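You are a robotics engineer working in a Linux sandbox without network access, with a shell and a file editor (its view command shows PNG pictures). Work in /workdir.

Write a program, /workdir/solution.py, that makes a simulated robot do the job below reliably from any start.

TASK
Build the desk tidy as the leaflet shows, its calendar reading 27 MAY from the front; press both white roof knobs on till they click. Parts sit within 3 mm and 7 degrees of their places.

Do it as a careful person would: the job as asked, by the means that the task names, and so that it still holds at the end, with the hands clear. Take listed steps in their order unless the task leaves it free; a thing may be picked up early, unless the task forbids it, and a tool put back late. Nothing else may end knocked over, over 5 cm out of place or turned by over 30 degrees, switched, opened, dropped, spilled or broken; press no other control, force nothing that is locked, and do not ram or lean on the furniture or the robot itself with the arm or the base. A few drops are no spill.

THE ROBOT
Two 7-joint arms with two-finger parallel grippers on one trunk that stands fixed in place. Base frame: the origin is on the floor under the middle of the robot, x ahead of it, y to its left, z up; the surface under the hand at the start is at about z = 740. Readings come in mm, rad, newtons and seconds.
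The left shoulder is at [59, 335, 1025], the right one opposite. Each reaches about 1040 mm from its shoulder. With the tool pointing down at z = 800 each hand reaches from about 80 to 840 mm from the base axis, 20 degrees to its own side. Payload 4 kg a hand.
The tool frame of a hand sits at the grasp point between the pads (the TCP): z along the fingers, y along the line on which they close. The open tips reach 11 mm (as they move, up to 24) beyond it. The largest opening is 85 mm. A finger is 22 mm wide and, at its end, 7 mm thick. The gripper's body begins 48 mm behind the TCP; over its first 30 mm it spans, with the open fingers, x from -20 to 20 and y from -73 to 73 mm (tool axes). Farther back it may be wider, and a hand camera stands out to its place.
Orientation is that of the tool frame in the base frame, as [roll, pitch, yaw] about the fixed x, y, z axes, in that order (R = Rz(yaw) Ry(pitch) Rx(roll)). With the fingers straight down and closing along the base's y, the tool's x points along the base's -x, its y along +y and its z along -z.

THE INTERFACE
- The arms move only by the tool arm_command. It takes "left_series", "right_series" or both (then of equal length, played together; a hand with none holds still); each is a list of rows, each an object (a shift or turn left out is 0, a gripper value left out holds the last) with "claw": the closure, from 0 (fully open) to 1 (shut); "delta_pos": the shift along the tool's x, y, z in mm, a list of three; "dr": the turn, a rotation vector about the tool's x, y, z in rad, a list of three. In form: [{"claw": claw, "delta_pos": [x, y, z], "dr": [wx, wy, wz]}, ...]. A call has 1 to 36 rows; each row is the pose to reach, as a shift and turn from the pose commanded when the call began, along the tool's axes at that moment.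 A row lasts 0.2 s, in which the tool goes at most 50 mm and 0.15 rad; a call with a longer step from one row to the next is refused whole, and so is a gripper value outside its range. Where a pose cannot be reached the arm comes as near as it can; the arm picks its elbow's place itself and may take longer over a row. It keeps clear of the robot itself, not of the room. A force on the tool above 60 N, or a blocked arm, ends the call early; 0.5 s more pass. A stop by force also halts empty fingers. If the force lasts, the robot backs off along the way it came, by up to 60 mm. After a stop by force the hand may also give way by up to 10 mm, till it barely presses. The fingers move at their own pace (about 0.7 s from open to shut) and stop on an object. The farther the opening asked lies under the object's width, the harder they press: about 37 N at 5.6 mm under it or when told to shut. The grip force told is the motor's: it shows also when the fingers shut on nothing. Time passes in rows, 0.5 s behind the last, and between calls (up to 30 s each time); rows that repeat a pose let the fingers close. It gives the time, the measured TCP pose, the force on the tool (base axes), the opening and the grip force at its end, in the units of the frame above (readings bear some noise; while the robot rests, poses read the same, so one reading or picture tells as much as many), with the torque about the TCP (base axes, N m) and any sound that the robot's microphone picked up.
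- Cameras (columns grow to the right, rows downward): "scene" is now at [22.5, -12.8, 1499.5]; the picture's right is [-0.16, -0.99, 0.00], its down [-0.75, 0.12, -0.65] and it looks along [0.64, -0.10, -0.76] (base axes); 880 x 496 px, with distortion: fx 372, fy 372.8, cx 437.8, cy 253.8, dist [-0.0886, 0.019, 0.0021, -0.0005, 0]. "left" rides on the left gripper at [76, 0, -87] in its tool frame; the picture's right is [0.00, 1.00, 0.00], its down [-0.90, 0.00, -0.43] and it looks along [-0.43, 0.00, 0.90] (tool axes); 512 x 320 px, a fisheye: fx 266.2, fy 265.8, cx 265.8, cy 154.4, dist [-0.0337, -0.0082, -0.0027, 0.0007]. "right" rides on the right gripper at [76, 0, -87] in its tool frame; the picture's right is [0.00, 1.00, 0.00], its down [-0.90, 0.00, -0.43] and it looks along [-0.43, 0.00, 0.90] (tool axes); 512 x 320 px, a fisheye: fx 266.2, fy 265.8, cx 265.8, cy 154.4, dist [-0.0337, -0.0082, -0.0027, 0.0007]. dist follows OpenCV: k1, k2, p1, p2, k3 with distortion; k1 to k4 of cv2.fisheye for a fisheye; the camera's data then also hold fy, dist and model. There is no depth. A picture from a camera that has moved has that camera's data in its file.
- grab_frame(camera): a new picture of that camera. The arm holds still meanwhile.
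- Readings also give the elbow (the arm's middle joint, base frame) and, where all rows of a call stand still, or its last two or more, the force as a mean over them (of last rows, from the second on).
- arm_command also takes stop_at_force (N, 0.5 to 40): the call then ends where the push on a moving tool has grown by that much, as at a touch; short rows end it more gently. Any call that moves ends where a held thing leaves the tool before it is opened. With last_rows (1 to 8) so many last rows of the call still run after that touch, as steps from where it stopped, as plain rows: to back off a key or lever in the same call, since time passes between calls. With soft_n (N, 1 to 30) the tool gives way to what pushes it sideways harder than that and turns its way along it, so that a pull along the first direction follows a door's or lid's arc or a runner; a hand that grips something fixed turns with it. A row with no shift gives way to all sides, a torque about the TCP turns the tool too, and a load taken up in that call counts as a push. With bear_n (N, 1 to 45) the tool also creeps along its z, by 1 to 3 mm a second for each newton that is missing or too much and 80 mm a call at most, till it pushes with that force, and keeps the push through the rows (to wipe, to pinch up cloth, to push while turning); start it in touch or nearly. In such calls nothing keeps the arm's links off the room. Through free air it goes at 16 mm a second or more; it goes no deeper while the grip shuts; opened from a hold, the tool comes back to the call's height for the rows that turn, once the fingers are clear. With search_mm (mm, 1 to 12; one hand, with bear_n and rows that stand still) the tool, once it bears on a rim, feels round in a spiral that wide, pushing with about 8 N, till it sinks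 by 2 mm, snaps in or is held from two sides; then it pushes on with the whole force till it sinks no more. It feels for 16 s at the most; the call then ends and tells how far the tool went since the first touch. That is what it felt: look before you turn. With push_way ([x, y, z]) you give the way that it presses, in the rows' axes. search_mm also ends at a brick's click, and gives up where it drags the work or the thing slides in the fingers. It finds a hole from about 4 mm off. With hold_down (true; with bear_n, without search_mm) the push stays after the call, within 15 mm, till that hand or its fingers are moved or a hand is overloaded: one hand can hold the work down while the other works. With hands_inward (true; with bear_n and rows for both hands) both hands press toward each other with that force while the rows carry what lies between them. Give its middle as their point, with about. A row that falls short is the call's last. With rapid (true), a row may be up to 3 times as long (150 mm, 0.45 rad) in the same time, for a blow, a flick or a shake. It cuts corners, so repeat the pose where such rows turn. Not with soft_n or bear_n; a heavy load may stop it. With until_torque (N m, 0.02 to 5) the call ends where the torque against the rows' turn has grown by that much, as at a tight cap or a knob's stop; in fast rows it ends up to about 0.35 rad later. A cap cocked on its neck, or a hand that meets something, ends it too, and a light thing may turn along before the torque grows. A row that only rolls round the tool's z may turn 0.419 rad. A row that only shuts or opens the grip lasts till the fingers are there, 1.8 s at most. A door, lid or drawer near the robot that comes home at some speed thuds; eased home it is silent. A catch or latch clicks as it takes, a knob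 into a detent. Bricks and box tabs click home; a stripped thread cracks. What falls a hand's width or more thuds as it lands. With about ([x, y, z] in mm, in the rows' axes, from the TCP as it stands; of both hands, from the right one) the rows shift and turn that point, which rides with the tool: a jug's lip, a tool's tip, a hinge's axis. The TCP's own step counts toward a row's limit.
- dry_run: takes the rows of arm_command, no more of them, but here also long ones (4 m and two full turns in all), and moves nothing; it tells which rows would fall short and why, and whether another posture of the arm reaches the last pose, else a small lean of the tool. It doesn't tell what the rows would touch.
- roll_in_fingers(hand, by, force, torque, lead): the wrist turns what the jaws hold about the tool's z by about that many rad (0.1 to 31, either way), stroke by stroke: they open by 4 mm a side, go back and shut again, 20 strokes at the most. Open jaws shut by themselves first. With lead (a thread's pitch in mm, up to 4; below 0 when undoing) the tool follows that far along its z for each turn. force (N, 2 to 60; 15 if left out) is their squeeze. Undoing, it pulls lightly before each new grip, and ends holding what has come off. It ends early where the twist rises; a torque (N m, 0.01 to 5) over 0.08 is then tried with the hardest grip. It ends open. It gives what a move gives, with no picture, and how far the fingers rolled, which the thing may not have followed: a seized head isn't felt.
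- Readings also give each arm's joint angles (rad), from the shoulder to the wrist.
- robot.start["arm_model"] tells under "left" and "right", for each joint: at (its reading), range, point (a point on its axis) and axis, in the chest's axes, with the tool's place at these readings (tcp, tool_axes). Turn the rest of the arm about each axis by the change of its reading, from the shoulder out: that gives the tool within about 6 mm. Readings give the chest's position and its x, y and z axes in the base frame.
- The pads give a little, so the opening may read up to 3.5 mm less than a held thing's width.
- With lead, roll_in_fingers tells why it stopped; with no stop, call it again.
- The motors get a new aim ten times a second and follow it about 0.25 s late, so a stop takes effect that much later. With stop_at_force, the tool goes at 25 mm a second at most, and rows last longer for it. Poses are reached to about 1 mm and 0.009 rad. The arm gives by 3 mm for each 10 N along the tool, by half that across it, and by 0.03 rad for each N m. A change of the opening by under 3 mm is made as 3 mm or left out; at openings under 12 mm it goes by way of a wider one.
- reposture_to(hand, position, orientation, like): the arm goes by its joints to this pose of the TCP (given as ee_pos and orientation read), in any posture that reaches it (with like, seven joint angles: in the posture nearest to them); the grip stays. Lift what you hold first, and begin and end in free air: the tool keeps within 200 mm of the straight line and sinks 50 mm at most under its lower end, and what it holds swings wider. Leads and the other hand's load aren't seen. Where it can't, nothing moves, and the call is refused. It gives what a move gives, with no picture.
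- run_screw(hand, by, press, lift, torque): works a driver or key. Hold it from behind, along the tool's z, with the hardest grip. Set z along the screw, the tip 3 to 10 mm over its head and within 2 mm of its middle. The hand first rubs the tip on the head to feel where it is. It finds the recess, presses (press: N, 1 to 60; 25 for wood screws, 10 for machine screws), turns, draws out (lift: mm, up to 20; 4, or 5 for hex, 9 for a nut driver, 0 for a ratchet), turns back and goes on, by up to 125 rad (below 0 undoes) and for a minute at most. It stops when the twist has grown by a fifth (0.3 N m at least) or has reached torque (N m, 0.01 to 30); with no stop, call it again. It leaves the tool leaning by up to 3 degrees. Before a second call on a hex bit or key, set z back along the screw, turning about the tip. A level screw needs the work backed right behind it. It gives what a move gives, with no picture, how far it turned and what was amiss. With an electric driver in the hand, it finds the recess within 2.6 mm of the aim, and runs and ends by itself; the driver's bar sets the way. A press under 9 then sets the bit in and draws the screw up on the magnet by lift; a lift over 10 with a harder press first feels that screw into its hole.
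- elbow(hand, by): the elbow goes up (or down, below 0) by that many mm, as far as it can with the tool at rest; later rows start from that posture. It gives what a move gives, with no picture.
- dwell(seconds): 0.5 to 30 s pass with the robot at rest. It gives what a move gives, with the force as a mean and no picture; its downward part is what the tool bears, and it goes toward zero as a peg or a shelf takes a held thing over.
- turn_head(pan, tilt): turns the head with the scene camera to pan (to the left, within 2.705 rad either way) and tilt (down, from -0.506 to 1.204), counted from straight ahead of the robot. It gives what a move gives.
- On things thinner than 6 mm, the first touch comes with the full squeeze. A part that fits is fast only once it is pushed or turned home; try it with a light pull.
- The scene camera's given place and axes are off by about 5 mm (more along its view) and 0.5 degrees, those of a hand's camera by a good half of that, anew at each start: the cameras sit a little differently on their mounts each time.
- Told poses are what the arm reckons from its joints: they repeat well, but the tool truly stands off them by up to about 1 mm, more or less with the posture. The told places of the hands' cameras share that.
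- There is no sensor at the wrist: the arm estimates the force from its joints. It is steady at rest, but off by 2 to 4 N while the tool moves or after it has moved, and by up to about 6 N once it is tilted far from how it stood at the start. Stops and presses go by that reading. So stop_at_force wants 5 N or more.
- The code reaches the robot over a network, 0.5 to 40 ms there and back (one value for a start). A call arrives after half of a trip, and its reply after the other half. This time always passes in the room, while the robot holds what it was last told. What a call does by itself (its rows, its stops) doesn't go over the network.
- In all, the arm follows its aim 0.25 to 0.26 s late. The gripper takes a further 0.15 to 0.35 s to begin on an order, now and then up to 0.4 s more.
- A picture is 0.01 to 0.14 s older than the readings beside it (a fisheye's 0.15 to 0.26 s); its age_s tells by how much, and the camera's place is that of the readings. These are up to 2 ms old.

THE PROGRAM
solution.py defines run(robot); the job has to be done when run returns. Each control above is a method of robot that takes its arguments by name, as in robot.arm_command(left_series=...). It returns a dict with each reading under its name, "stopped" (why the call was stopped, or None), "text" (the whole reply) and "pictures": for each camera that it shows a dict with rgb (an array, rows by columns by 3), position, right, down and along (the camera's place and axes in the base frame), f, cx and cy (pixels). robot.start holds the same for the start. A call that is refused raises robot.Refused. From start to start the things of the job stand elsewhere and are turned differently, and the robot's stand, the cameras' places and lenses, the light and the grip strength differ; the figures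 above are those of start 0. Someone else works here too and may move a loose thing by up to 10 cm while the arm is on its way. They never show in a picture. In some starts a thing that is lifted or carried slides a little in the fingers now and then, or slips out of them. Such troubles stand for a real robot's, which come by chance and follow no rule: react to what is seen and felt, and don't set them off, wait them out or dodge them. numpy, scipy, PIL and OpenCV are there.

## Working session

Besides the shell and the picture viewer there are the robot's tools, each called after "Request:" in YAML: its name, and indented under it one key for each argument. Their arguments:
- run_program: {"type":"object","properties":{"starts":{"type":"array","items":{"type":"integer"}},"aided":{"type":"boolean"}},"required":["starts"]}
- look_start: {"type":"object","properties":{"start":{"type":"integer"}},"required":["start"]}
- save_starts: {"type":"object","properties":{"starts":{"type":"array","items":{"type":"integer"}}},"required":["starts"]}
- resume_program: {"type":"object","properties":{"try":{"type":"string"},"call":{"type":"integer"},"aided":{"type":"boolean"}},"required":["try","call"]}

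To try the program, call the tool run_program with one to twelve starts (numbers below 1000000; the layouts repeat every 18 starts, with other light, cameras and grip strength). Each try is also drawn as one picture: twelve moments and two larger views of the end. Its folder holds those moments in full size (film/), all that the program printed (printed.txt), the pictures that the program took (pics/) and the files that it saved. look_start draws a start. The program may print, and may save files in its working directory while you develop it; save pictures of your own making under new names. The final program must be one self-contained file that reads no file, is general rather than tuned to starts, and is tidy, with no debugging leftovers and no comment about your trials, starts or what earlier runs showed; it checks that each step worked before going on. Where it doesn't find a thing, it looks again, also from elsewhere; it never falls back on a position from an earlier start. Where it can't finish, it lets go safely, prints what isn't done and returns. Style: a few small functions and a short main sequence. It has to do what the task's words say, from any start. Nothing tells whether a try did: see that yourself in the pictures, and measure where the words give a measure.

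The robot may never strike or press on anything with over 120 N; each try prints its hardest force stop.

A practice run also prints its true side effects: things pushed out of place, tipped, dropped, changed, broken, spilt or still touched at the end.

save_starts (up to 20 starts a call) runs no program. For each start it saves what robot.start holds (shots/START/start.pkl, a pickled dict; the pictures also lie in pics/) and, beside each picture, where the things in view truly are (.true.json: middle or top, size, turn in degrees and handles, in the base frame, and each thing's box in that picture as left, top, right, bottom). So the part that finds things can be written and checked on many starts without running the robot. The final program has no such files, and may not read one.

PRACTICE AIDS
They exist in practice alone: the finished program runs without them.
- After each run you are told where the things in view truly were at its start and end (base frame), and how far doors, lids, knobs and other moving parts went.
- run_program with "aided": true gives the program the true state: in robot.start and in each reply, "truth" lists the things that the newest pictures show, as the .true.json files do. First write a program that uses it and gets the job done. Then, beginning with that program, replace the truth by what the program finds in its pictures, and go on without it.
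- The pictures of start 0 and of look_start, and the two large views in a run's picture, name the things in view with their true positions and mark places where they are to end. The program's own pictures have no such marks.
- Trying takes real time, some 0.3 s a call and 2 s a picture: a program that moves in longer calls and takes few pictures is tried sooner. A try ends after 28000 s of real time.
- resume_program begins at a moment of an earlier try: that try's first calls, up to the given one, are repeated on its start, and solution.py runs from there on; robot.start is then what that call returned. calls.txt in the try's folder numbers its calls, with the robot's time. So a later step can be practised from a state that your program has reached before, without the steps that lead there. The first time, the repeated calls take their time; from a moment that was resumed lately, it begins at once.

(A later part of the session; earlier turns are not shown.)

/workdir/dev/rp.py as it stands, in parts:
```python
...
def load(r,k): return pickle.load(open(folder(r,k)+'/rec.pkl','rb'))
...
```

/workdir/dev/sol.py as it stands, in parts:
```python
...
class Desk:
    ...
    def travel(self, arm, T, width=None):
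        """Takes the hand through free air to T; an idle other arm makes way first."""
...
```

Request:
run_program:
  starts: [500,501,502,503,504,505,506,507,508,509,510,511]
  aided: true

```text
start 500: the program ran to its end; ended at 1445 s after 908 calls; force stops 0; side effects: none; picture: runs/030_start500/film.png
truly, at the start (base frame, mm): desk tidy base middle [455.0, 4.0, 746.0], turned -87.0 degrees; tidy back wall middle [690.0, 98.0, 783.0], turned -94.0 degrees; tall inner wall middle [523.0, 333.0, 798.0], turned -81.0 degrees; tall inner wall middle [543.0, 208.0, 798.0], turned -81.0 degrees; end wall middle [509.0, 423.0, 783.0], turned -81.0 degrees; end wall middle [530.0, 292.0, 783.0], turned -81.0 degrees; front panel middle [423.0, 378.0, 779.0], turned 99.0 degrees; front panel middle [439.0, 279.0, 779.0], turned -81.0 degrees; pen divider middle [537.0, 249.0, 779.0], turned -81.0 degrees; pen divider middle [516.0, 379.0, 779.0], turned -81.0 degrees; little drawer middle [564.0, 67.0, 752.0], turned 158.0 degrees; calendar shelf middle [622.0, -414.0, 763.0], turned -1.0 degrees; green month bar middle [402.0, -448.0, 746.0], turned 92.0 degrees; blue month bar middle [663.0, -304.0, 752.0], turned -12.0 degrees; white month bar middle [413.0, -340.0, 746.0], turned 177.0 degrees; pink date cube middle [349.0, -145.0, 758.0], turned 75.0 degrees
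truly, at the end (base frame, mm): desk tidy base middle [455.0, 4.0, 746.0], turned -87.0 degrees; tidy back wall middle [479.0, 5.0, 784.0], turned -87.0 degrees; tall inner wall middle [452.0, 42.0, 799.0], turned -88.0 degrees; tall inner wall middle [456.0, -34.0, 799.0], turned -88.0 degrees; end wall middle [449.0, 113.0, 784.0], turned -88.0 degrees; end wall middle [459.0, -104.0, 784.0], turned -87.0 degrees; front panel middle [425.0, 84.0, 788.0], turned 93.0 degrees; front panel middle [433.0, -78.0, 788.0], turned -88.0 degrees; pen divider middle [457.0, -70.0, 788.0], turned -87.0 degrees; pen divider middle [450.0, 79.0, 788.0], turned -88.0 degrees; little drawer middle [440.0, 4.0, 765.0], turned -88.0 degrees; calendar shelf middle [446.0, 4.0, 796.0], turned -87.0 degrees; white month bar middle [425.0, 3.0, 791.0], turned -87.0 degrees; pink date cube middle [434.0, 22.0, 815.0], turned -87.0 degrees; cream date cube middle [436.0, -15.0, 815.0], turned -88.0 degrees; tidy roof middle [444.0, 4.0, 840.0], turned -88.0 degrees

start 501: the program ran to its end; ended at 1712 s after 1021 calls; force stops 0; side effects: none; picture: runs/030_start501/film.png
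truly, at the start (base frame, mm): desk tidy base middle [565.0, 50.0, 746.0], turned -180.0 degrees; tidy back wall middle [758.0, -19.0, 783.0], turned -82.0 degrees; tall inner wall middle [764.0, 288.0, 798.0], turned -98.0 degrees; tall inner wall middle [746.0, 163.0, 798.0], turned -98.0 degrees; end wall middle [777.0, 378.0, 783.0], turned -98.0 degrees; end wall middle [758.0, 248.0, 783.0], turned -98.0 degrees; front panel middle [682.0, 361.0, 779.0], turned 82.0 degrees; front panel middle [668.0, 262.0, 779.0], turned -98.0 degrees; pen divider middle [752.0, 204.0, 779.0], turned -98.0 degrees; pen divider middle [771.0, 335.0, 779.0], turned -98.0 degrees; little drawer middle [466.0, -162.0, 752.0], turned -173.0 degrees; calendar shelf middle [657.0, -548.0, 757.0], turned 118.0 degrees; green month bar middle [706.0, -182.0, 746.0], turned -7.0 degrees; blue month bar middle [630.0, -128.0, 746.0], turned 64.0 degrees; white month bar middle [698.0, -383.0, 752.0], turned -154.0 degrees; pink date cube middle [842.0, -371.0, 762.0], turned 78.0 degrees
truly, at the end (base frame, mm): desk tidy base middle [483.0, 37.0, 746.0], turned -90.0 degrees; tidy back wall middle [507.0, 37.0, 784.0], turned 90.0 degrees; tall inner wall middle [483.0, 75.0, 799.0], turned -91.0 degrees; tall inner wall middle [482.0, -1.0, 799.0], turned -90.0 degrees; end wall middle [483.0, 146.0, 784.0], turned -91.0 degrees; end wall middle [481.0, -71.0, 784.0], turned -90.0 degrees; front panel middle [458.0, 119.0, 788.0], turned 90.0 degrees; front panel middle [457.0, -44.0, 788.0], turned -90.0 degrees; pen divider middle [481.0, -37.0, 788.0], turned 90.0 degrees; pen divider middle [483.0, 112.0, 788.0], turned 89.0 degrees; little drawer middle [466.0, 37.0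, 765.0], turned -90.0 degrees; calendar shelf middle [472.0, 37.0, 796.0], turned -90.0 degrees; white month bar middle [450.0, 38.0, 791.0], turned -90.0 degrees; pink date cube middle [462.0, 55.0, 815.0], turned -90.0 degrees; cream date cube middle [462.0, 19.0, 815.0], turned -91.0 degrees; tidy roof middle [473.0, 37.0, 840.0], turned -91.0 degrees

start 502: the program ran to its end; ended at 1605 s after 990 calls; force stops 0; side effects: none; picture: runs/030_start502/film.png
truly, at the start (base frame, mm): desk tidy base middle [452.0, 224.0, 746.0], turned 59.0 degrees; tidy back wall middle [792.0, 81.0, 783.0], turned -86.0 degrees; tall inner wall middle [735.0, 416.0, 798.0], turned -76.0 degrees; tall inner wall middle [766.0, 293.0, 798.0], turned -76.0 degrees; end wall middle [712.0, 504.0, 783.0], turned -76.0 degrees; end wall middle [745.0, 376.0, 783.0], turned -76.0 degrees; front panel middle [631.0, 451.0, 779.0], turned 104.0 degrees; front panel middle [656.0, 354.0, 779.0], turned -76.0 degrees; pen divider middle [756.0, 333.0, 779.0], turned -76.0 degrees; pen divider middle [723.0, 461.0, 779.0], turned -76.0 degrees; little drawer middle [678.0, -252.0, 758.0], turned 28.0 degrees; calendar shelf middle [478.0, -206.0, 757.0], turned 10.0 degrees; green month bar middle [598.0, -103.0, 752.0], turned 167.0 degrees; blue month bar middle [592.0, 79.0, 746.0], turned 96.0 degrees; white month bar middle [893.0, -235.0, 746.0], turned 150.0 degrees; pink date cube middle [816.0, -282.0, 764.0], turned 77.0 degrees
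truly, at the end (base frame, mm): desk tidy base middle [476.0, 23.0, 746.0], turned -91.0 degrees; tidy back wall middle [500.0, 22.0, 784.0], turned 89.0 degrees; tall inner wall middle [476.0, 61.0, 799.0], turned -91.0 degrees; tall inner wall middle [474.0, -15.0, 799.0], turned -91.0 degrees; end wall middle [477.0, 132.0, 784.0], turned -92.0 degrees; end wall middle [473.0, -86.0, 784.0], turned -91.0 degrees; front panel middle [452.0, 105.0, 788.0], turned 89.0 degrees; front panel middle [449.0, -58.0, 788.0], turned -91.0 degrees; pen divider middle [474.0, -52.0, 788.0], turned 89.0 degrees; pen divider middle [477.0, 98.0, 788.0], turned -92.0 degrees; little drawer middle [462.0, 23.0, 765.0], turned -91.0 degrees; calendar shelf middle [468.0, 23.0, 796.0], turned -91.0 degrees; white month bar middle [446.0, 24.0, 791.0], turned -91.0 degrees; pink date cube middle [457.0, 42.0, 815.0], turned -91.0 degrees; cream date cube middle [455.0, 5.0, 815.0], turned -91.0 degrees; tidy roof middle [466.0, 23.0, 840.0], turned -91.0 degrees
white bar: it slipped out of the fingers

start 503: the program ran to its end; ended at 1614 s after 990 calls; force stops 0; side effects: none; picture: runs/030_start503/film.png
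truly, at the start (base frame, mm): desk tidy base middle [560.0, -65.0, 746.0], turned 167.0 degrees; tidy back wall middle [783.0, 0.0, 783.0], turned -87.0 degrees; tall inner wall middle [642.0, 312.0, 798.0], turned -100.0 degrees; tall inner wall middle [620.0, 188.0, 798.0], turned -100.0 degrees; end wall middle [658.0, 401.0, 783.0], turned -100.0 degrees; end wall middle [635.0, 272.0, 783.0], turned -100.0 degrees; front panel middle [562.0, 387.0, 779.0], turned 80.0 degrees; front panel middle [545.0, 289.0, 779.0], turned -100.0 degrees; pen divider middle [627.0, 228.0, 779.0], turned -100.0 degrees; pen divider middle [651.0, 358.0, 779.0], turned -100.0 degrees; little drawer middle [824.0, -485.0, 752.0], turned -95.0 degrees; calendar shelf middle [746.0, -364.0, 763.0], turned 31.0 degrees; green month bar middle [575.0, 110.0, 746.0], turned -18.0 degrees; blue month bar middle [433.0, -277.0, 746.0], turned 100.0 degrees; white month bar middle [979.0, -279.0, 746.0], turned -39.0 degrees; pink date cube middle [621.0, -294.0, 764.0], turned 104.0 degrees
truly, at the end (base frame, mm): desk tidy base middle [452.0, -6.0, 746.0], turned -93.0 degrees; tidy back wall middle [476.0, -7.0, 784.0], turned 87.0 degrees; tall inner wall middle [453.0, 32.0, 799.0], turned -93.0 degrees; tall inner wall middle [450.0, -43.0, 799.0], turned -93.0 degrees; end wall middle [456.0, 103.0, 784.0], turned -93.0 degrees; end wall middle [446.0, -114.0, 784.0], turned -92.0 degrees; front panel middle [430.0, 77.0, 788.0], turned 88.0 degrees; front panel middle [423.0, -85.0, 788.0], turned -93.0 degrees; pen divider middle [448.0, -80.0, 788.0], turned -92.0 degrees; pen divider middle [455.0, 69.0, 788.0], turned -93.0 degrees; little drawer middle [438.0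, -5.0, 765.0], turned -93.0 degrees; calendar shelf middle [444.0, -5.0, 796.0], turned -93.0 degrees; white month bar middle [422.0, -4.0, 791.0], turned -93.0 degrees; pink date cube middle [434.0, 14.0, 815.0], turned -93.0 degrees; cream date cube middle [432.0, -22.0, 815.0], turned -93.0 degrees; tidy roof middle [443.0, -6.0, 840.0], turned -93.0 degrees
back wall: the fingers missed it
green bar: it is not as it was
roof: there is no way to grip it as it lies

start 504: the program ran to its end; ended at 1468 s after 944 calls; force stops 0; side effects: none; picture: runs/030_start504/film.png
truly, at the start (base frame, mm): desk tidy base middle [582.0, -36.0, 746.0], turned 154.0 degrees; tidy back wall middle [788.0, -48.0, 783.0], turned -88.0 degrees; tall inner wall middle [735.0, 291.0, 798.0], turned -78.0 degrees; tall inner wall middle [762.0, 167.0, 798.0], turned -78.0 degrees; end wall middle [716.0, 380.0, 783.0], turned -78.0 degrees; end wall middle [744.0, 251.0, 783.0], turned -78.0 degrees; front panel middle [632.0, 330.0, 779.0], turned 102.0 degrees; front panel middle [654.0, 232.0, 779.0], turned -78.0 degrees; pen divider middle [753.0, 208.0, 779.0], turned -78.0 degrees; pen divider middle [725.0, 337.0, 779.0], turned -78.0 degrees; little drawer middle [474.0, -411.0, 752.0], turned 178.0 degrees; calendar shelf middle [436.0, -309.0, 757.0], turned 172.0 degrees; green month bar middle [495.0, -209.0, 746.0], turned -139.0 degrees; blue month bar middle [776.0, -400.0, 752.0], turned -6.0 degrees; white month bar middle [749.0, -456.0, 752.0], turned -179.0 degrees; pink date cube middle [616.0, -178.0, 758.0], turned -104.0 degrees
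truly, at the end (base frame, mm): desk tidy base middle [487.0, 13.0, 746.0], turned -96.0 degrees; tidy back wall middle [511.0, 10.0, 784.0], turned -96.0 degrees; tall inner wall middle [490.0, 50.0, 799.0], turned -96.0 degrees; tall inner wall middle [482.0, -25.0, 799.0], turned -96.0 degrees; end wall middle [497.0, 121.0, 784.0], turned -97.0 degrees; end wall middle [475.0, -95.0, 784.0], turned -95.0 degrees; front panel middle [469.0, 96.0, 788.0], turned 84.0 degrees; front panel middle [453.0, -65.0, 788.0], turned -96.0 degrees; pen divider middle [478.0, -62.0, 788.0], turned 85.0 degrees; pen divider middle [494.0, 87.0, 788.0], turned -96.0 degrees; little drawer middle [471.0, 14.0, 765.0], turned -96.0 degrees; calendar shelf middle [478.0, 14.0, 796.0], turned -96.0 degrees; white month bar middle [457.0, 16.0, 791.0], turned -96.0 degrees; pink date cube middle [470.0, 33.0, 815.0], turned -96.0 degrees; cream date cube middle [466.0, -4.0, 815.0], turned -96.0 degrees; tidy roof middle [478.0, 14.0, 840.0], turned -96.0 degrees
roof: there is no way to grip it as it lies

start 505: the program ran to its end; ended at 1485 s after 948 calls; force stops 0; side effects: none; picture: runs/030_start505/film.png
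truly, at the start (base frame, mm): desk tidy base middle [472.0, -4.0, 746.0], turned 5.0 degrees; tidy back wall middle [668.0, -60.0, 783.0], turned -87.0 degrees; tall inner wall middle [601.0, 281.0, 798.0], turned -91.0 degrees; tall inner wall middle [599.0, 155.0, 798.0], turned -91.0 degrees; end wall middle [603.0, 372.0, 783.0], turned -91.0 degrees; end wall middle [601.0, 240.0, 783.0], turned -91.0 degrees; front panel middle [511.0, 343.0, 779.0], turned 89.0 degrees; front panel middle [509.0, 243.0, 779.0], turned -91.0 degrees; pen divider middle [600.0, 196.0, 779.0], turned -91.0 degrees; pen divider middle [602.0, 328.0, 779.0], turned -91.0 degrees; little drawer middle [752.0, -423.0, 756.0], turned -97.0 degrees; calendar shelf middle [323.0, -364.0, 757.0], turned -10.0 degrees; green month bar middle [544.0, -146.0, 746.0], turned 51.0 degrees; blue month bar middle [439.0, -180.0, 746.0], turned -75.0 degrees; white month bar middle [859.0, -222.0, 746.0], turned 101.0 degrees; pink date cube middle [655.0, -575.0, 758.0], turned -48.0 degrees
truly, at the end (base frame, mm): desk tidy base middle [400.0, 32.0, 746.0], turned -84.0 degrees; tidy back wall middle [424.0, 35.0, 784.0], turned 96.0 degrees; tall inner wall middle [395.0, 69.0, 799.0], turned -84.0 degrees; tall inner wall middle [403.0, -6.0, 799.0], turned -84.0 degrees; end wall middle [388.0, 140.0, 784.0], turned -84.0 degrees; end wall middle [411.0, -76.0, 784.0], turned -83.0 degrees; front panel middle [365.0, 110.0, 788.0], turned 96.0 degrees; front panel middle [383.0, -51.0, 788.0], turned -84.0 degrees; pen divider middle [407.0, -42.0, 788.0], turned -83.0 degrees; pen divider middle [391.0, 106.0, 788.0], turned -84.0 degrees; little drawer middle [385.0, 30.0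, 765.0], turned -84.0 degrees; calendar shelf middle [391.0, 31.0, 796.0], turned -84.0 degrees; white month bar middle [369.0, 29.0, 791.0], turned -84.0 degrees; pink date cube middle [378.0, 49.0, 815.0], turned -84.0 degrees; cream date cube middle [383.0, 12.0, 815.0], turned -84.0 degrees; tidy roof middle [390.0, 31.0, 840.0], turned -84.0 degrees

start 506: the program ran to its end; ended at 1601 s after 1007 calls; force stops 0; side effects: none; picture: runs/030_start506/film.png
truly, at the start (base frame, mm): desk tidy base middle [695.0, -43.0, 746.0], turned -89.0 degrees; tidy back wall middle [790.0, 13.0, 783.0], turned -91.0 degrees; tall inner wall middle [682.0, 284.0, 798.0], turned -93.0 degrees; tall inner wall middle [677.0, 157.0, 798.0], turned -93.0 degrees; end wall middle [686.0, 374.0, 783.0], turned -93.0 degrees; end wall middle [681.0, 242.0, 783.0], turned -93.0 degrees; front panel middle [593.0, 348.0, 779.0], turned 87.0 degrees; front panel middle [589.0, 248.0, 779.0], turned -93.0 degrees; pen divider middle [679.0, 199.0, 779.0], turned -93.0 degrees; pen divider middle [685.0, 330.0, 779.0], turned -93.0 degrees; little drawer middle [514.0, -97.0, 752.0], turned -12.0 degrees; calendar shelf middle [475.0, -279.0, 757.0], turned 91.0 degrees; green month bar middle [817.0, -557.0, 746.0], turned 126.0 degrees; blue month bar middle [458.0, 51.0, 746.0], turned -124.0 degrees; white month bar middle [518.0, -518.0, 746.0], turned -154.0 degrees; pink date cube middle [667.0, -332.0, 764.0], turned -174.0 degrees
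truly, at the end (base frame, mm): desk tidy base middle [624.0, -32.0, 746.0], turned -89.0 degrees; tidy back wall middle [648.0, -32.0, 784.0], turned -89.0 degrees; tall inner wall middle [623.0, 6.0, 799.0], turned -89.0 degrees; tall inner wall middle [624.0, -70.0, 799.0], turned -89.0 degrees; end wall middle [622.0, 77.0, 784.0], turned -90.0 degrees; end wall middle [625.0, -140.0, 784.0], turned -89.0 degrees; front panel middle [597.0, 49.0, 788.0], turned 91.0 degrees; front panel middle [600.0, -113.0, 788.0], turned -89.0 degrees; pen divider middle [625.0, -106.0, 788.0], turned -89.0 degrees; pen divider middle [622.0, 43.0, 788.0], turned -90.0 degrees; little drawer middle [610.0, -32.0, 765.0], turned -90.0 degrees; calendar shelf middle [615.0, -32.0, 796.0], turned -89.0 degrees; white month bar middle [594.0, -32.0, 791.0], turned -89.0 degrees; pink date cube middle [604.0, -13.0, 815.0], turned -89.0 degrees; cream date cube middle [605.0, -51.0, 815.0], turned -90.0 degrees; tidy roof middle [615.0, -32.0, 840.0], turned -89.0 degrees
left divider: it slipped out of the fingers
green bar: it is not as it was
roof: there is no way to grip it as it lies

start 507: the program ran to its end; ended at 1578 s after 959 calls; force stops 0; side effects: none; picture: runs/030_start507/film.png
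truly, at the start (base frame, mm): desk tidy base middle [602.0, 74.0, 746.0], turned -90.0 degrees; tidy back wall middle [716.0, 80.0, 783.0], turned -95.0 degrees; tall inner wall middle [567.0, 413.0, 798.0], turned -81.0 degrees; tall inner wall middle [587.0, 289.0, 798.0], turned -81.0 degrees; end wall middle [552.0, 503.0, 783.0], turned -81.0 degrees; end wall middle [573.0, 373.0, 783.0], turned -81.0 degrees; front panel middle [466.0, 457.0, 779.0], turned 99.0 degrees; front panel middle [482.0, 359.0, 779.0], turned -81.0 degrees; pen divider middle [581.0, 329.0, 779.0], turned -81.0 degrees; pen divider middle [559.0, 459.0, 779.0], turned -81.0 degrees; little drawer middle [672.0, -153.0, 758.0], turned 175.0 degrees; calendar shelf middle [412.0, -374.0, 757.0], turned 108.0 degrees; green month bar middle [557.0, -418.0, 746.0], turned -64.0 degrees; blue month bar middle [429.0, 63.0, 746.0], turned -2.0 degrees; white month bar middle [328.0, -173.0, 746.0], turned 72.0 degrees; pink date cube middle [622.0, -324.0, 764.0], turned 151.0 degrees
truly, at the end (base frame, mm): desk tidy base middle [543.0, 74.0, 746.0], turned -89.0 degrees; tidy back wall middle [567.0, 74.0, 784.0], turned -90.0 degrees; tall inner wall middle [542.0, 112.0, 799.0], turned -90.0 degrees; tall inner wall middle [542.0, 37.0, 799.0], turned -90.0 degrees; end wall middle [541.0, 183.0, 784.0], turned -90.0 degrees; end wall middle [543.0, -34.0, 784.0], turned -89.0 degrees; front panel middle [517.0, 155.0, 788.0], turned 90.0 degrees; front panel middle [518.0, -7.0, 788.0], turned -89.0 degrees; pen divider middle [543.0, 0.0, 788.0], turned -89.0 degrees; pen divider middle [542.0, 149.0, 788.0], turned -90.0 degrees; little drawer middle [528.0, 75.0, 765.0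], turned -90.0 degrees; calendar shelf middle [534.0, 75.0, 796.0], turned -90.0 degrees; white month bar middle [513.0, 75.0, 791.0], turned -90.0 degrees; pink date cube middle [523.0, 94.0, 815.0], turned -90.0 degrees; cream date cube middle [524.0, 56.0, 815.0], turned -90.0 degrees; tidy roof middle [533.0, 75.0, 840.0], turned -90.0 degrees
pink cube: it slipped out of the fingers
cream cube: it is not as it was

start 508: the program ran to its end; ended at 1507 s after 955 calls; force stops 0; side effects: none; picture: runs/030_start508/film.png
truly, at the start (base frame, mm): desk tidy base middle [624.0, 13.0, 746.0], turned -81.0 degrees; tidy back wall middle [786.0, 60.0, 783.0], turned -78.0 degrees; tall inner wall middle [745.0, 372.0, 798.0], turned -84.0 degrees; tall inner wall middle [759.0, 246.0, 798.0], turned -84.0 degrees; end wall middle [734.0, 462.0, 783.0], turned -84.0 degrees; end wall middle [749.0, 331.0, 783.0], turned -84.0 degrees; front panel middle [646.0, 421.0, 779.0], turned 96.0 degrees; front panel middle [658.0, 321.0, 779.0], turned -84.0 degrees; pen divider middle [754.0, 287.0, 779.0], turned -84.0 degrees; pen divider middle [739.0, 418.0, 779.0], turned -84.0 degrees; little drawer middle [458.0, 14.0, 752.0], turned -85.0 degrees; calendar shelf middle [860.0, -344.0, 761.0], turned 125.0 degrees; green month bar middle [720.0, -215.0, 752.0], turned -112.0 degrees; blue month bar middle [571.0, -247.0, 752.0], turned -152.0 degrees; white month bar middle [689.0, -387.0, 752.0], turned 116.0 degrees; pink date cube middle [777.0, -490.0, 758.0], turned -145.0 degrees
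truly, at the end (base frame, mm): desk tidy base middle [574.0, 26.0, 746.0], turned -86.0 degrees; tidy back wall middle [598.0, 28.0, 784.0], turned -86.0 degrees; tall inner wall middle [571.0, 63.0, 799.0], turned -86.0 degrees; tall inner wall middle [576.0, -12.0, 799.0], turned -86.0 degrees; end wall middle [565.0, 134.0, 784.0], turned -86.0 degrees; end wall middle [582.0, -83.0, 784.0], turned -86.0 degrees; front panel middle [542.0, 104.0, 788.0], turned 94.0 degrees; front panel middle [555.0, -57.0, 788.0], turned -86.0 degrees; pen divider middle [579.0, -49.0, 788.0], turned -86.0 degrees; pen divider middle [568.0, 100.0, 788.0], turned -86.0 degrees; little drawer middle [559.0, 25.0, 765.0], turned -86.0 degrees; calendar shelf middle [566.0, 25.0, 796.0], turned -86.0 degrees; white month bar middle [544.0, 23.0, 791.0], turned -86.0 degrees; pink date cube middle [554.0, 44.0, 815.0], turned -86.0 degrees; cream date cube middle [556.0, 7.0, 815.0], turned -86.0 degrees; tidy roof middle [565.0, 25.0, 840.0], turned -86.0 degrees
roof: there is no way to grip it as it lies

start 509: the program ran to its end; ended at 1548 s after 983 calls; force stops 0; side effects: none; picture: runs/030_start509/film.png
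truly, at the start (base frame, mm): desk tidy base middle [540.0, -95.0, 746.0], turned -130.0 degrees; tidy back wall middle [740.0, -86.0, 783.0], turned -88.0 degrees; tall inner wall middle [695.0, 256.0, 798.0], turned -81.0 degrees; tall inner wall middle [715.0, 131.0, 798.0], turned -81.0 degrees; end wall middle [680.0, 345.0, 783.0], turned -81.0 degrees; end wall middle [701.0, 215.0, 783.0], turned -81.0 degrees; front panel middle [594.0, 300.0, 779.0], turned 99.0 degrees; front panel middle [610.0, 201.0, 779.0], turned -81.0 degrees; pen divider middle [708.0, 172.0, 779.0], turned -81.0 degrees; pen divider middle [687.0, 302.0, 779.0], turned -81.0 degrees; little drawer middle [545.0, -582.0, 752.0], turned -173.0 degrees; calendar shelf middle [667.0, -615.0, 757.0], turned 6.0 degrees; green month bar middle [342.0, -507.0, 746.0], turned -85.0 degrees; blue month bar middle [872.0, -293.0, 746.0], turned 180.0 degrees; white month bar middle [870.0, -524.0, 746.0], turned -17.0 degrees; pink date cube middle [409.0, -395.0, 758.0], turned -95.0 degrees
truly, at the end (base frame, mm): desk tidy base middle [480.0, 1.0, 746.0], turned -90.0 degrees; tidy back wall middle [505.0, 1.0, 784.0], turned 90.0 degrees; tall inner wall middle [480.0, 39.0, 799.0], turned -90.0 degrees; tall inner wall middle [480.0, -36.0, 799.0], turned -91.0 degrees; end wall middle [480.0, 110.0, 784.0], turned -91.0 degrees; end wall middle [479.0, -107.0, 784.0], turned -90.0 degrees; front panel middle [455.0, 83.0, 788.0], turned 90.0 degrees; front panel middle [454.0, -80.0, 788.0], turned -90.0 degrees; pen divider middle [479.0, -73.0, 788.0], turned -90.0 degrees; pen divider middle [480.0, 76.0, 788.0], turned -91.0 degrees; little drawer middle [465.0, 2.0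, 765.0], turned -91.0 degrees; calendar shelf middle [472.0, 1.0, 796.0], turned -90.0 degrees; white month bar middle [450.0, 1.0, 791.0], turned -91.0 degrees; pink date cube middle [461.0, 21.0, 815.0], turned -90.0 degrees; cream date cube middle [461.0, -17.0, 815.0], turned -91.0 degrees; tidy roof middle [471.0, 2.0, 840.0], turned 89.0 degrees

start 510: the program ran to its end; ended at 1629 s after 1004 calls; force stops 0; side effects: none; picture: runs/030_start510/film.png
truly, at the start (base frame, mm): desk tidy base middle [576.0, -10.0, 746.0], turned -167.0 degrees; tidy back wall middle [822.0, 31.0, 783.0], turned -84.0 degrees; tall inner wall middle [720.0, 350.0, 798.0], turned -120.0 degrees; tall inner wall middle [657.0, 240.0, 798.0], turned -120.0 degrees; end wall middle [765.0, 428.0, 783.0], turned -120.0 degrees; end wall middle [700.0, 314.0, 783.0], turned -120.0 degrees; front panel middle [670.0, 448.0, 779.0], turned 60.0 degrees; front panel middle [620.0, 361.0, 779.0], turned -120.0 degrees; pen divider middle [678.0, 276.0, 779.0], turned -120.0 degrees; pen divider middle [743.0, 390.0, 779.0], turned -120.0 degrees; little drawer middle [953.0, -305.0, 752.0], turned 175.0 degrees; calendar shelf middle [831.0, -474.0, 757.0], turned 97.0 degrees; green month bar middle [487.0, -293.0, 746.0], turned -14.0 degrees; blue month bar middle [742.0, 7.0, 746.0], turned -94.0 degrees; white month bar middle [556.0, -471.0, 746.0], turned 170.0 degrees; pink date cube middle [664.0, -184.0, 764.0], turned 108.0 degrees
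truly, at the end (base frame, mm): desk tidy base middle [481.0, 3.0, 746.0], turned -88.0 degrees; tidy back wall middle [505.0, 4.0, 784.0], turned 92.0 degrees; tall inner wall middle [478.0, 41.0, 799.0], turned -88.0 degrees; tall inner wall middle [481.0, -34.0, 799.0], turned -88.0 degrees; end wall middle [475.0, 112.0, 784.0], turned -88.0 degrees; end wall middle [484.0, -105.0, 784.0], turned -88.0 degrees; front panel middle [451.0, 83.0, 788.0], turned 92.0 degrees; front panel middle [458.0, -78.0, 788.0], turned -88.0 degrees; pen divider middle [483.0, -71.0, 788.0], turned -88.0 degrees; pen divider middle [476.0, 78.0, 788.0], turned 92.0 degrees; little drawer middle [466.0, 3.0, 765.0], turned -88.0 degrees; calendar shelf middle [472.0, 3.0, 796.0], turned -88.0 degrees; white month bar middle [450.0, 2.0, 791.0], turned -88.0 degrees; pink date cube middle [460.0, 22.0, 815.0], turned -88.0 degrees; cream date cube middle [462.0, -16.0, 815.0], turned -88.0 degrees; tidy roof middle [470.0, 3.0, 840.0], turned 92.0 degrees
roof: there is no way to grip it as it lies

start 511: the program ran to its end; ended at 1545 s after 970 calls; force stops 0; side effects: none; picture: runs/030_start511/film.png
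truly, at the start (base frame, mm): desk tidy base middle [479.0, 92.0, 746.0], turned -177.0 degrees; tidy back wall middle [687.0, 47.0, 783.0], turned -93.0 degrees; tall inner wall middle [593.0, 407.0, 798.0], turned -64.0 degrees; tall inner wall middle [649.0, 293.0, 798.0], turned -64.0 degrees; end wall middle [554.0, 488.0, 783.0], turned -64.0 degrees; end wall middle [611.0, 370.0, 783.0], turned -64.0 degrees; front panel middle [484.0, 420.0, 779.0], turned 116.0 degrees; front panel middle [528.0, 330.0, 779.0], turned -64.0 degrees; pen divider middle [630.0, 330.0, 779.0], turned -64.0 degrees; pen divider middle [573.0, 449.0, 779.0], turned -64.0 degrees; little drawer middle [567.0, -213.0, 758.0], turned -82.0 degrees; calendar shelf middle [513.0, -37.0, 757.0], turned -161.0 degrees; green month bar middle [500.0, -470.0, 746.0], turned 113.0 degrees; blue month bar middle [531.0, -137.0, 752.0], turned -1.0 degrees; white month bar middle [725.0, -264.0, 749.0], turned -4.0 degrees; pink date cube middle [416.0, -337.0, 761.0], turned 34.0 degrees
truly, at the end (base frame, mm): desk tidy base middle [396.0, 69.0, 746.0], turned -98.0 degrees; tidy back wall middle [420.0, 65.0, 784.0], turned -98.0 degrees; tall inner wall middle [400.0, 106.0, 799.0], turned -98.0 degrees; tall inner wall middle [390.0, 32.0, 799.0], turned -99.0 degrees; end wall middle [411.0, 176.0, 784.0], turned -99.0 degrees; end wall middle [379.0, -39.0, 784.0], turned -98.0 degrees; front panel middle [382.0, 153.0, 788.0], turned 81.0 degrees; front panel middle [359.0, -8.0, 788.0], turned -98.0 degrees; pen divider middle [385.0, -5.0, 788.0], turned -98.0 degrees; pen divider middle [406.0, 143.0, 788.0], turned -99.0 degrees; little drawer middle [381.0, 71.0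, 765.0], turned -99.0 degrees; calendar shelf middle [388.0, 70.0, 796.0], turned -98.0 degrees; white month bar middle [366.0, 73.0, 791.0], turned -99.0 degrees; pink date cube middle [379.0, 90.0, 815.0], turned -99.0 degrees; cream date cube middle [374.0, 54.0, 815.0], turned -99.0 degrees; tidy roof middle [386.0, 70.0, 840.0], turned -99.0 degrees
green bar: it slipped out of the fingers
cream cube: it slipped out of the fingers
```

```bash
cd /workdir/dev; python judge.py 30 2>&1 | cut -c1-200 | tail -30; for f in ../runs/030_*; do echo $(basename $f) snaps $(grep -c SOUND.*snap $f/log.txt) lowers $(grep -c " lower " $f/log.txt) blocked $(grep -c "blocked" $f/log.txt) refused $(grep -c REFUSED $f/log.txt) noway $(grep -c "travel.*\[\]" $f/log.txt); done; grep -h "SOUND" ../runs/030_*/log.txt | sed 's/^[0-9]*@[0-9]* //' | cut -c1-120 | sort | uniq -c
```

```text
500
501 | little drawer@1020 [-0. -3.  0.] 0 tilt 0 | green month bar@1020 [-2.  -2.5  0. ] 0 tilt 90 | blue month bar@1020 [-1.  -2.5  0. ] 0 tilt 0 | white month bar@1020 [-1.  -2.5  0. ] 0 tilt 0
502
503
504
505
506
507
508
509
510
511
030_start500 snaps 2 lowers 20 blocked 0 refused 2 noway 0
030_start501 snaps 2 lowers 21 blocked 0 refused 0 noway 0
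030_start502 snaps 2 lowers 22 blocked 0 refused 2 noway 0
030_start503 snaps 2 lowers 21 blocked 0 refused 4 noway 1
030_start504 snaps 2 lowers 25 blocked 0 refused 7 noway 0
030_start505 snaps 2 lowers 23 blocked 0 refused 0 noway 0
030_start506 snaps 2 lowers 22 blocked 0 refused 2 noway 0
030_start507 snaps 2 lowers 20 blocked 0 refused 0 noway 0
030_start508 snaps 2 lowers 20 blocked 0 refused 0 noway 0
030_start509 snaps 2 lowers 20 blocked 0 refused 8 noway 0
030_start510 snaps 2 lowers 20 blocked 0 refused 6 noway 1
030_start511 snaps 2 lowers 20 blocked 0 refused 0 noway 0
     24 SOUND ['snap']
      1 SOUND ['thud']
```

View /workdir/runs/030_start511/film.png

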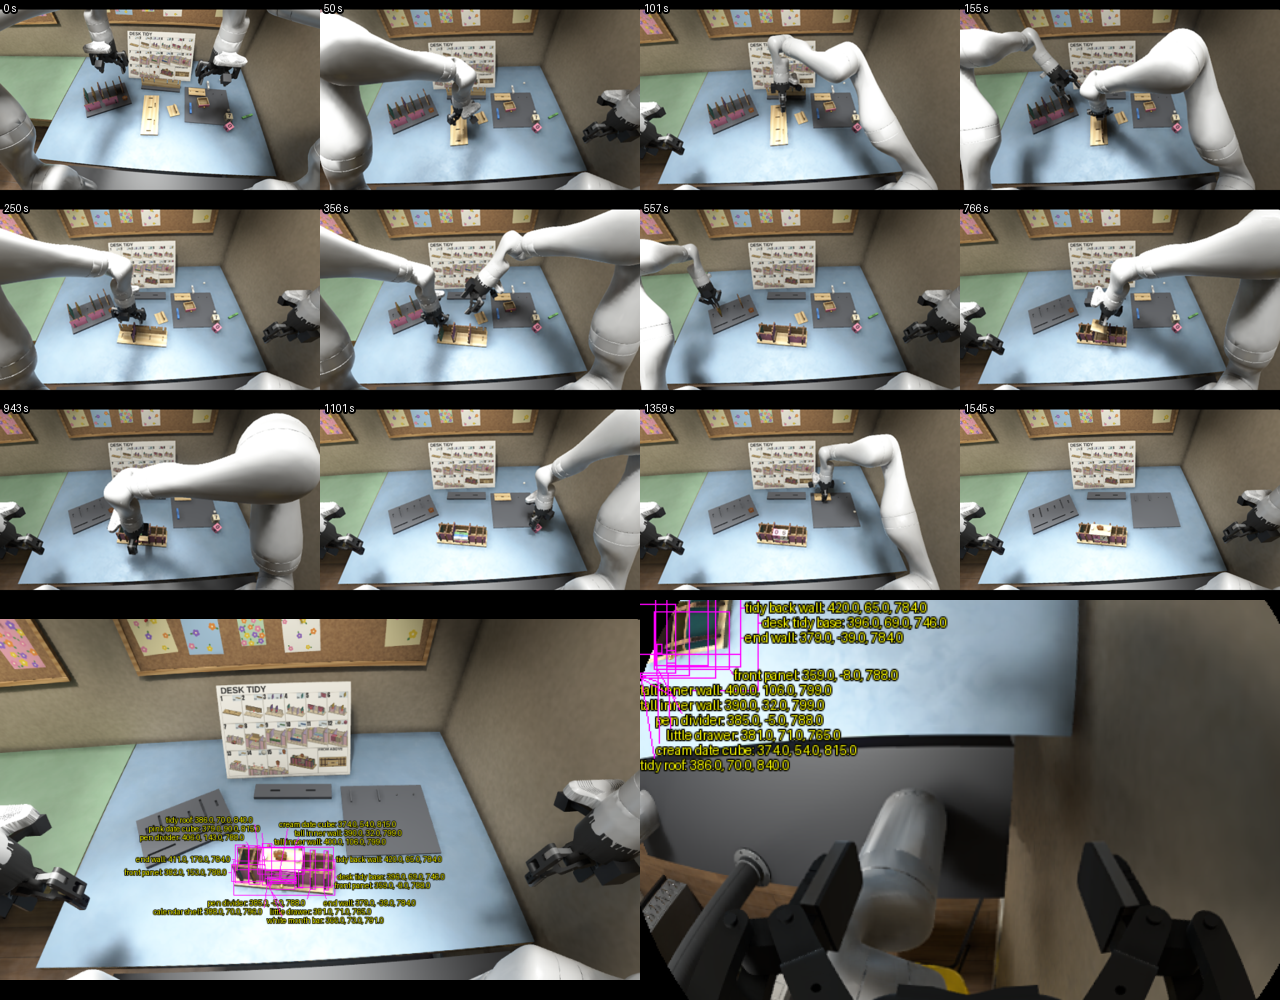

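```bash
cd /workdir/dev; cat judge.py; sed -n '/===== drawer/,/===== roof/p' ../runs/030_start501/log.txt | grep -E "=====|push|SITS|level|lower" | cut -c1-130; cat > /tmp/u.py <<'E'
import sys; sys.path.insert(0,'/workdir/dev')
from rp import *
st,rec=load(30,501); last=None
for i,(n,kw,rep) in enumerate(rec):
    if isinstance(rep,str) or n!='grab_frame': continue
    t={x['name']:x for x in rep.get('truth',[])}
    if i>470 and 'desk tidy base' in t:
        b=np.array(t['desk tidy base']['centre'])
        row={k[:8]:(np.array(t[k]['centre'])-b)[:2].tolist() for k in ('tidy back wall','little drawer','calendar shelf','green month bar','white month bar') if k in t and np.linalg.norm(np.array(t[k]['centre'])-b)<70}
        s=str(b[:2])+str(row)
        if s!=last: print(i,s)
        last=s
E
python /tmp/u.py | cut -c1-170 | head -60
```

```text
# last true pose of each part, in the tidy's frame, from the recorded truth
from rp import *
import glob,re
PL={'tidy back wall':[(0,24,784)],'little drawer':[(0,-14,765)],'calendar shelf':[(0,-9,796)],'green month bar':[(0,-6.5,791)],'blue month bar':[(0,-18.5,791)],'white month bar':[(0,-30.5,791)],'pink date cube':[(-18.5,-19,815)],'cream date cube':[(18.5,-19,815)],'tidy roof':[(0,-10,840)],
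 'tall inner wall':[(-37.75,-1,799),(37.75,-1,799)],'end wall':[(-108.5,-1,784),(108.5,-1,784)],'front panel':[(-80.5,-26,788),(80.5,-26,788)],'pen divider':[(-74.5,-1,788),(74.5,-1,788)]}
for f in sorted(glob.glob('/workdir/runs/%03d_*'%int(sys.argv[1]))):
    st,rec=pickle.load(open(f+'/rec.pkl','rb')); last={}; base=None
    for i,(n,kw,rep) in enumerate(rec):
        if isinstance(rep,str): continue
        T=rep.get('truth',[]); b=[t for t in T if t['name']=='desk tidy base']; w=[t for t in T if t['name']=='tidy back wall']
        if not b or not w: continue
        a=np.radians(b[0]['yaw']); Rm=np.array([[np.cos(a),np.sin(a)],[-np.sin(a),np.cos(a)]])
        if (Rm@np.subtract(w[0]['centre'],b[0]['centre'])[:2])[1]<0: Rm=-Rm
        for t in T:
            p=np.r_[Rm@np.subtract(t['centre'],b[0]['centre'])[:2],t['centre'][2]]
            k=t['name']+(' L' if p[0]<0 else ' R')*(len(PL.get(t['name'],[]))==2 or 'knob' in t['name'])
            last[k]=(i,p,(t['yaw']-b[0]['yaw']+45)%90-45,t.get('tilt'),t['name'])
    out=[]
    for k,(i,p,y,tl,n) in last.items():
        if n in PL:
            e=min((p-np.array(q) for q in PL[n]),key=np.linalg.norm)
            if np.linalg.norm(e)>2.2 or abs(y)>3: out.append('%s@%d %s %d tilt %s'%(k,i,e.round(1),y,tl))
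        elif n!='desk tidy base' and len(sys.argv)>2: out.append('%s@%d %s'%(k,i,p.round()))
    print(f[-3:],*out,sep=' | ')
415@717 ===== drawer
446@774 lower (0,0) 1.41 [ 0.3 -0.3  3.8] None
456@797 push [-0.    0.14 -0.61] None
463@803 SITS drawer 0.93 [ 0.13 -3.01  0.47 -0.32  0.4  -0.31]
463@803 level 0.46 [-0.04  0.09  0.   -0.    0.   -0.13]
463@803 ===== shelf
513@926 lower (0,0) 0.12 [-0.6  0.5  0.7] None
523@950 push [ 0.11 -0.13  0.15] None
530@956 SITS shelf 0.84 [-0.47 -2.49  0.3   0.14 -0.07  0.13]
530@956 ===== green bar
586@1044 lower (0,0) 0.15 [-1.5  1.2  0.4] None
598@1066 push [-0.03  0.29  0.05] None
605@1072 SITS green bar 0.97 [-1.5  -2.47  0.21  1.45  0.03  0.48]
605@1072 level 0.90 [-0.32 -2.5   0.13 -0.07 -0.04  0.2 ]
605@1072 ===== blue bar
639@1123 lower (0,0) 0.13 [-0.6  0.2  1. ] None
649@1143 push [-0.36  0.29  0.23] None
656@1148 SITS blue bar 0.89 [-1.65 -2.74  0.77  1.38 -0.07  0.33]
656@1148 level 0.88 [-0.38 -2.43  0.12 -0.08 -0.01  0.14]
656@1148 ===== white bar
690@1200 lower (0,0) -0.25 [ 0.1  0.8 -3.2] None
700@1220 push [-0.85  0.04  0.43] None
707@1225 SITS white bar 0.84 [-0.09 -2.91 -0.42  0.67 -0.22  0.38]
707@1225 level 0.56 [-0.3  -2.52  0.06  0.04  0.06  0.15]
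707@1225 ===== pink cube
766@1320 lower (0,0) -0.25 [-0.5 -2.5  4. ] None
774@1327 SITS pink cube 0.89 [-1.47 -3.23 -0.17  0.85  0.9  -0.37]
805@1383 lower (0,0) 0.18 [-0.3 -1.   4.4] None
813@1390 SITS pink cube 0.82 [ 0.12 -2.76 -0.53  1.08  0.12 -0.16]
822@1405 ===== cream cube
873@1496 lower (0,0) 0.27 [ 0.  -2.2  1.8] None
881@1504 SITS cream cube 0.85 [ 0.96 -2.34  0.09 -0.12  0.14  0.14]
881@1504 ===== roof
473 [483.  37.]{'tidy bac': [24.0, 0.0], 'little d': [-17.0, 0.0]}
526 [483.  37.]{'tidy bac': [24.0, 0.0], 'little d': [-17.0, 0.0], 'calendar': [-11.0, 1.0]}
601 [483.  37.]{'tidy bac': [24.0, 0.0], 'little d': [-17.0, 0.0], 'calendar': [-11.0, 1.0], 'green mo': [-9.0, 2.0]}
703 [483.  37.]{'tidy bac': [24.0, 0.0], 'little d': [-17.0, 0.0], 'calendar': [-11.0, 1.0], 'green mo': [-9.0, 2.0], 'white mo': [-33.0, 1.0]}
810 [483.  37.]{'tidy bac': [24.0, 0.0], 'little d': [-17.0, 0.0], 'calendar': [-11.0, 0.0], 'green mo': [-9.0, 1.0], 'white mo': [-33.0, 0.0]}
953 [483.  37.]{'tidy bac': [24.0, 0.0], 'little d': [-17.0, 0.0], 'calendar': [-11.0, 1.0], 'green mo': [-9.0, 2.0], 'white mo': [-33.0, 1.0]}
984 [483.  37.]{'tidy bac': [24.0, 0.0], 'little d': [-17.0, 0.0], 'calendar': [-11.0, 0.0], 'green mo': [-9.0, 2.0], 'white mo': [-33.0, 1.0]}
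```

```bash
cd /workdir/dev; sed -n '/===== drawer/,/===== blue bar/p' ../runs/030_start501/log.txt | grep -E "=====|push|SITS|level|lower|tidy|held|plan" | cut -c1-130; python rp.py 30 501 444 464 "base" | cut -c1-150; python rp.py 30 501 512 531 "base" | cut -c1-150
```

```text
415@717 ===== drawer
422@730 plan drawer right slack 0.00 w 63 final True tilts [15. 15.]
438@757 tidy 0.80 [0.7 0.8 0.8 0.9 0.7 0.9 0.8 0.8 0.8 0.8] [481.34  36.6  752.89] -89.97
442@764 tidy 0.81 [0.7 0.8 0.8 0.8 0.8 0.9 0.8 0.8 0.8 0.8] [481.29  36.63 752.69] -89.97
444@766 held [0.65 0.86 0.86] 0.68 [ 0.07  0.71 -0.23  0.04  0.09  0.06]
446@774 lower (0,0) 1.41 [ 0.3 -0.3  3.8] None
456@797 push [-0.    0.14 -0.61] None
463@803 tidy 0.86 [1.  1.  0.8 0.7 0.5 0.8 0.7 0.9 0.9 0.8] [483.17  36.81 752.95] -90.41
463@803 SITS drawer 0.93 [ 0.13 -3.01  0.47 -0.32  0.4  -0.31]
463@803 level 0.46 [-0.04  0.09  0.   -0.    0.   -0.13]
463@803 ===== shelf
488@854 plan shelf right slack 0.00 w 5.90 final True tilts [0. 0.]
504@900 tidy 0.79 [0.9 0.9 0.9 0.7 0.7 0.  0.2 0.8 0.7 0.8 0.7] [479.86  37.4  752.88] -89.89
508@908 tidy 0.79 [0.9 0.9 0.9 0.7 0.7 0.  0.1 0.7 0.6 0.8 0.7] [480.    37.15 753.2 ] -89.88
510@910 held [0.55 0.61 0.62] 0.78 [-0.55  0.33  0.   -0.04 -0.54  1.73]
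513@926 lower (0,0) 0.12 [-0.6  0.5  0.7] None
523@950 push [ 0.11 -0.13  0.15] None
530@956 tidy 0.83 [0.8 1.  0.8 0.7 0.6 0.9 0.9 0.9 0.8 0.9 0.2] [483.39  36.73 752.89] -90.35
530@956 SITS shelf 0.84 [-0.47 -2.49  0.3   0.14 -0.07  0.13]
530@956 ===== green bar
538@969 plan green bar right slack 0.00 w 72.00 final False tilts [0. 0.]
549@985 held [0.53 0.86 0.64] 0.61 [ 0.89  0.6  -0.25  0.02  0.05 -0.08]
560@996 plan green bar right slack 0.00 w 12 final True tilts [15. 15.]
576@1018 tidy 0.83 [1.  0.8 0.8 0.8 0.  0.9 0.8 0.7 0.9 0.7 0.  0.8] [480.7   38.03 754.13] -90.13
582@1034 tidy 0.82 [1.  0.8 0.8 0.8 0.  0.9 0.8 0.7 0.8 0.7 0.1 0.8] [480.61  37.96 754.12] -90.14
584@1036 held [0.48 0.69 0.69] 0.79 [-0.2  -0.88 -0.44  0.02 -0.17  0.25]
586@1044 lower (0,0) 0.15 [-1.5  1.2  0.4] None
598@1066 push [-0.03  0.29  0.05] None
605@1072 tidy 0.84 [0.9 0.9 0.8 0.8 0.9 0.8 0.8 0.9 0.8 0.9 0.2 0.8] [480.88  37.65 753.55] -90.05
605@1072 SITS green bar 0.97 [-1.5  -2.47  0.21  1.45  0.03  0.48]
605@1072 level 0.90 [-0.32 -2.5   0.13 -0.07 -0.04  0.2 ]
605@1072 ===== blue bar
444 arm_command right 4 [422.3  38.6 835.6] [172.5 -15.2   2. ] w63.2 F[ 0.   0.2 -3.3]  ([483.0, 37.0, 746.0], -90.0, 0) 767.7
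445 arm_command right 30 [422.9  36.5 778.6] [179.8 -15.4   0. ] w63.2 F[ 0.3 -0.3  3.8]  ([483.0, 37.0, 746.0], -90.0, 0) 774.2
446 arm_command right 1 [423.   36.5 778.7] [179.8 -15.4   0.1] w63.2 F[-0.3  0.6 -1. ]  ([483.0, 37.0, 746.0], -90.0, 0) 775.0
447 arm_command right 1 [423.   36.6 778.7] [179.8 -15.4   0. ] w69.9 F[-0.3  0.7 -1.5]  ([483.0, 37.0, 746.0], -90.0, 0) 776.6
448 arm_command right 7 [423.   36.8 871.9] [179.9 -15.4   0. ] w69.9 F[-0.6  1.  -2.3]  ([483.0, 37.0, 746.0], -90.0, 0) 778.6
449 reposture_to right  [422.8  36.9 910. ] [179.9 -15.4   0.1] w69.9 F[ 0.2  2.8 -2.6]  ([483.0, 37.0, 746.0], -90.0, 0) 780.1
450 reposture_to right  [ 209.7 -409.8 1049.9] [-179.8   -0.3    0.2] w69.9 F[ 0.4  1.5 -2.4]  ([483.0, 37.0, 746.0], -90.0, 0) 785.5
451 arm_command left 1 [566.1  97.  976.7] [157.  17.  -8.] w0.0 F[-1.2 -2.4 -0.1]  ([483.0, 37.0, 746.0], -90.0, 0) 787.0
452 reposture_to left  [384.6  36.6 860.1] [-179.8   -0.5  -90.1] w0.0 F[-0.4 -1.  -0.8]  ([483.0, 37.0, 746.0], -90.0, 0) 790.7
453 reposture_to left  [384.8  37.3 810.5] [-179.9   -0.5  -90. ] w0.0 F[ 0.1 -1.6 -0.1]  ([483.0, 37.0, 746.0], -90.0, 0) 791.8
454 arm_command left 7 [384.9  36.7 777.9] [-179.8   -0.5  -90. ] w0.0 F[-0.6 -0.8 -0.5]  ([483.0, 37.0, 746.0], -90.0, 0) 793.7
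455 arm_command left 14 [419.2  36.8 778.7] [-179.8   -0.5  -90. ] w0.0 F[-0.4 -0.7 -0.8]  ([483.0, 37.0, 746.0], -90.0, 0) 797.1
456 arm_command left 4 [384.4  37.4 810.9] [-179.8   -0.5  -90.1] w0.0 F[ 0.6 -2.  -0.7]  ([483.0, 37.0, 746.0], -90.0, 0) 798.4
457 arm_command left 3 [384.9  36.9 850.4] [-179.9   -0.4  -90. ] w85.1 F[-0.7 -1.4 -1.1]  ([483.0, 37.0, 746.0], -90.0, 0) 799.6
458 dwell     ([483.0, 37.0, 746.0], -90.0, 0) 800.7
459 grab_frame left    ([483.0, 37.0, 746.0], -90.0, 0) 
460 arm_command left 2 [334.4  36.8 860.4] [-179.7   -0.4  -90.1] w85.1 F[ 0.1 -1.6 -0.1]  ([483.0, 37.0, 746.0], -90.0, 0) 801.7
461 dwell     ([483.0, 37.0, 746.0], -90.0, 0) 802.7
462 grab_frame left    ([483.0, 37.0, 746.0], -90.0, 0) 
463 reposture_to left  [ 210.4  410.5 1050.1] [179.8   0.   -0.3] w85.1 F[ 0.  -0.5 -1.9]  ([483.0, 37.0, 746.0], -90.0, 0) 807.0
512 arm_command right 28 [476.9  36.7 822.8] [179.4   2.2 -90.6] w6.0 F[-0.6  0.5  0.7]  ([483.0, 37.0, 746.0], -90.0, 0) 925.7
513 arm_command right 1 [476.9  36.6 822.9] [179.4   2.2 -90.6] w6.0 F[ 0.1  0.8 -1.8]  ([483.0, 37.0, 746.0], -90.0, 0) 926.5
514 arm_command right 1 [476.8  36.6 822.9] [179.4   2.2 -90.6] w12.9 F[ 0.   1.1 -2.8]  ([483.0, 37.0, 746.0], -90.0, 0) 927.6
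515 arm_command right 3 [476.3  37.1 859. ] [179.4   2.3 -90.6] w12.9 F[-1.2  1.3 -1.8]  ([483.0, 37.0, 746.0], -90.0, 0) 928.9
516 reposture_to right  [477.3  36.6 910.4] [179.5   2.3 -90.6] w12.9 F[-0.4  0.9 -2.6]  ([483.0, 37.0, 746.0], -90.0, 0) 930.8
517 reposture_to right  [ 210.  -409.8 1049.9] [-180.     0.    -0.2] w12.9 F[ 0.2  0.2 -1.6]  ([483.0, 37.0, 746.0], -90.0, 0) 939.4
518 arm_command left 1 [490.4 111.9 972.9] [153.8 -52.  -73. ] w0.0 F[ 0.6 -4.1  0.3]  ([483.0, 37.0, 746.0], -90.0, 0) 941.1
519 reposture_to left  [423.2  36.5 909.6] [179.3   0.2 -90. ] w0.0 F[ 0.4 -1.1 -0.8]  ([483.0, 37.0, 746.0], -90.0, 0) 945.6
520 reposture_to left  [423.   37.2 834.8] [179.3   0.2 -89.9] w0.0 F[-1.  -2.3 -0.9]  ([483.0, 37.0, 746.0], -90.0, 0) 946.9
521 arm_command left 6 [423.6  37.6 804.9] [179.3   0.2 -90. ] w0.0 F[-0.5 -0.1 -0.9]  ([483.0, 37.0, 746.0], -90.0, 0) 948.7
522 arm_command left 6 [435.9  36.9 804.9] [179.3   0.2 -90. ] w0.0 F[-0.4 -1.  -0.8]  ([483.0, 37.0, 746.0], -90.0, 0) 950.4
523 arm_command left 4 [422.7  37.  835.7] [179.5   0.  -89.9] w0.0 F[ 0.  -1.5 -1.8]  ([483.0, 37.0, 746.0], -90.0, 0) 951.8
524 arm_command left 2 [422.8  37.  858.7] [179.6  -0.1 -89.9] w85.1 F[ 0.4 -0.5  0.8]  ([483.0, 37.0, 746.0], -90.0, 0) 953.3
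525 dwell     ([483.0, 37.0, 746.0], -90.0, 0) 954.4
526 grab_frame left    ([483.0, 37.0, 746.0], -90.0, 0) 
527 arm_command left 2 [373.3  36.8 869.2] [179.8  -0.1 -90. ] w85.1 F[-0.6 -0.3 -1.6]  ([483.0, 37.0, 746.0], -90.0, 0) 955.4
528 dwell     ([483.0, 37.0, 746.0], -90.0, 0) 956.4
529 grab_frame left    ([483.0, 37.0, 746.0], -90.0, 0) 
530 reposture_to left  [ 209.6  410.3 1050.4] [179.8  -0.3  -0.1] w85.1 F[ 0.7 -2.3 -0.5]  ([483.0, 37.0, 746.0], -90.0, 0) 960.6
```

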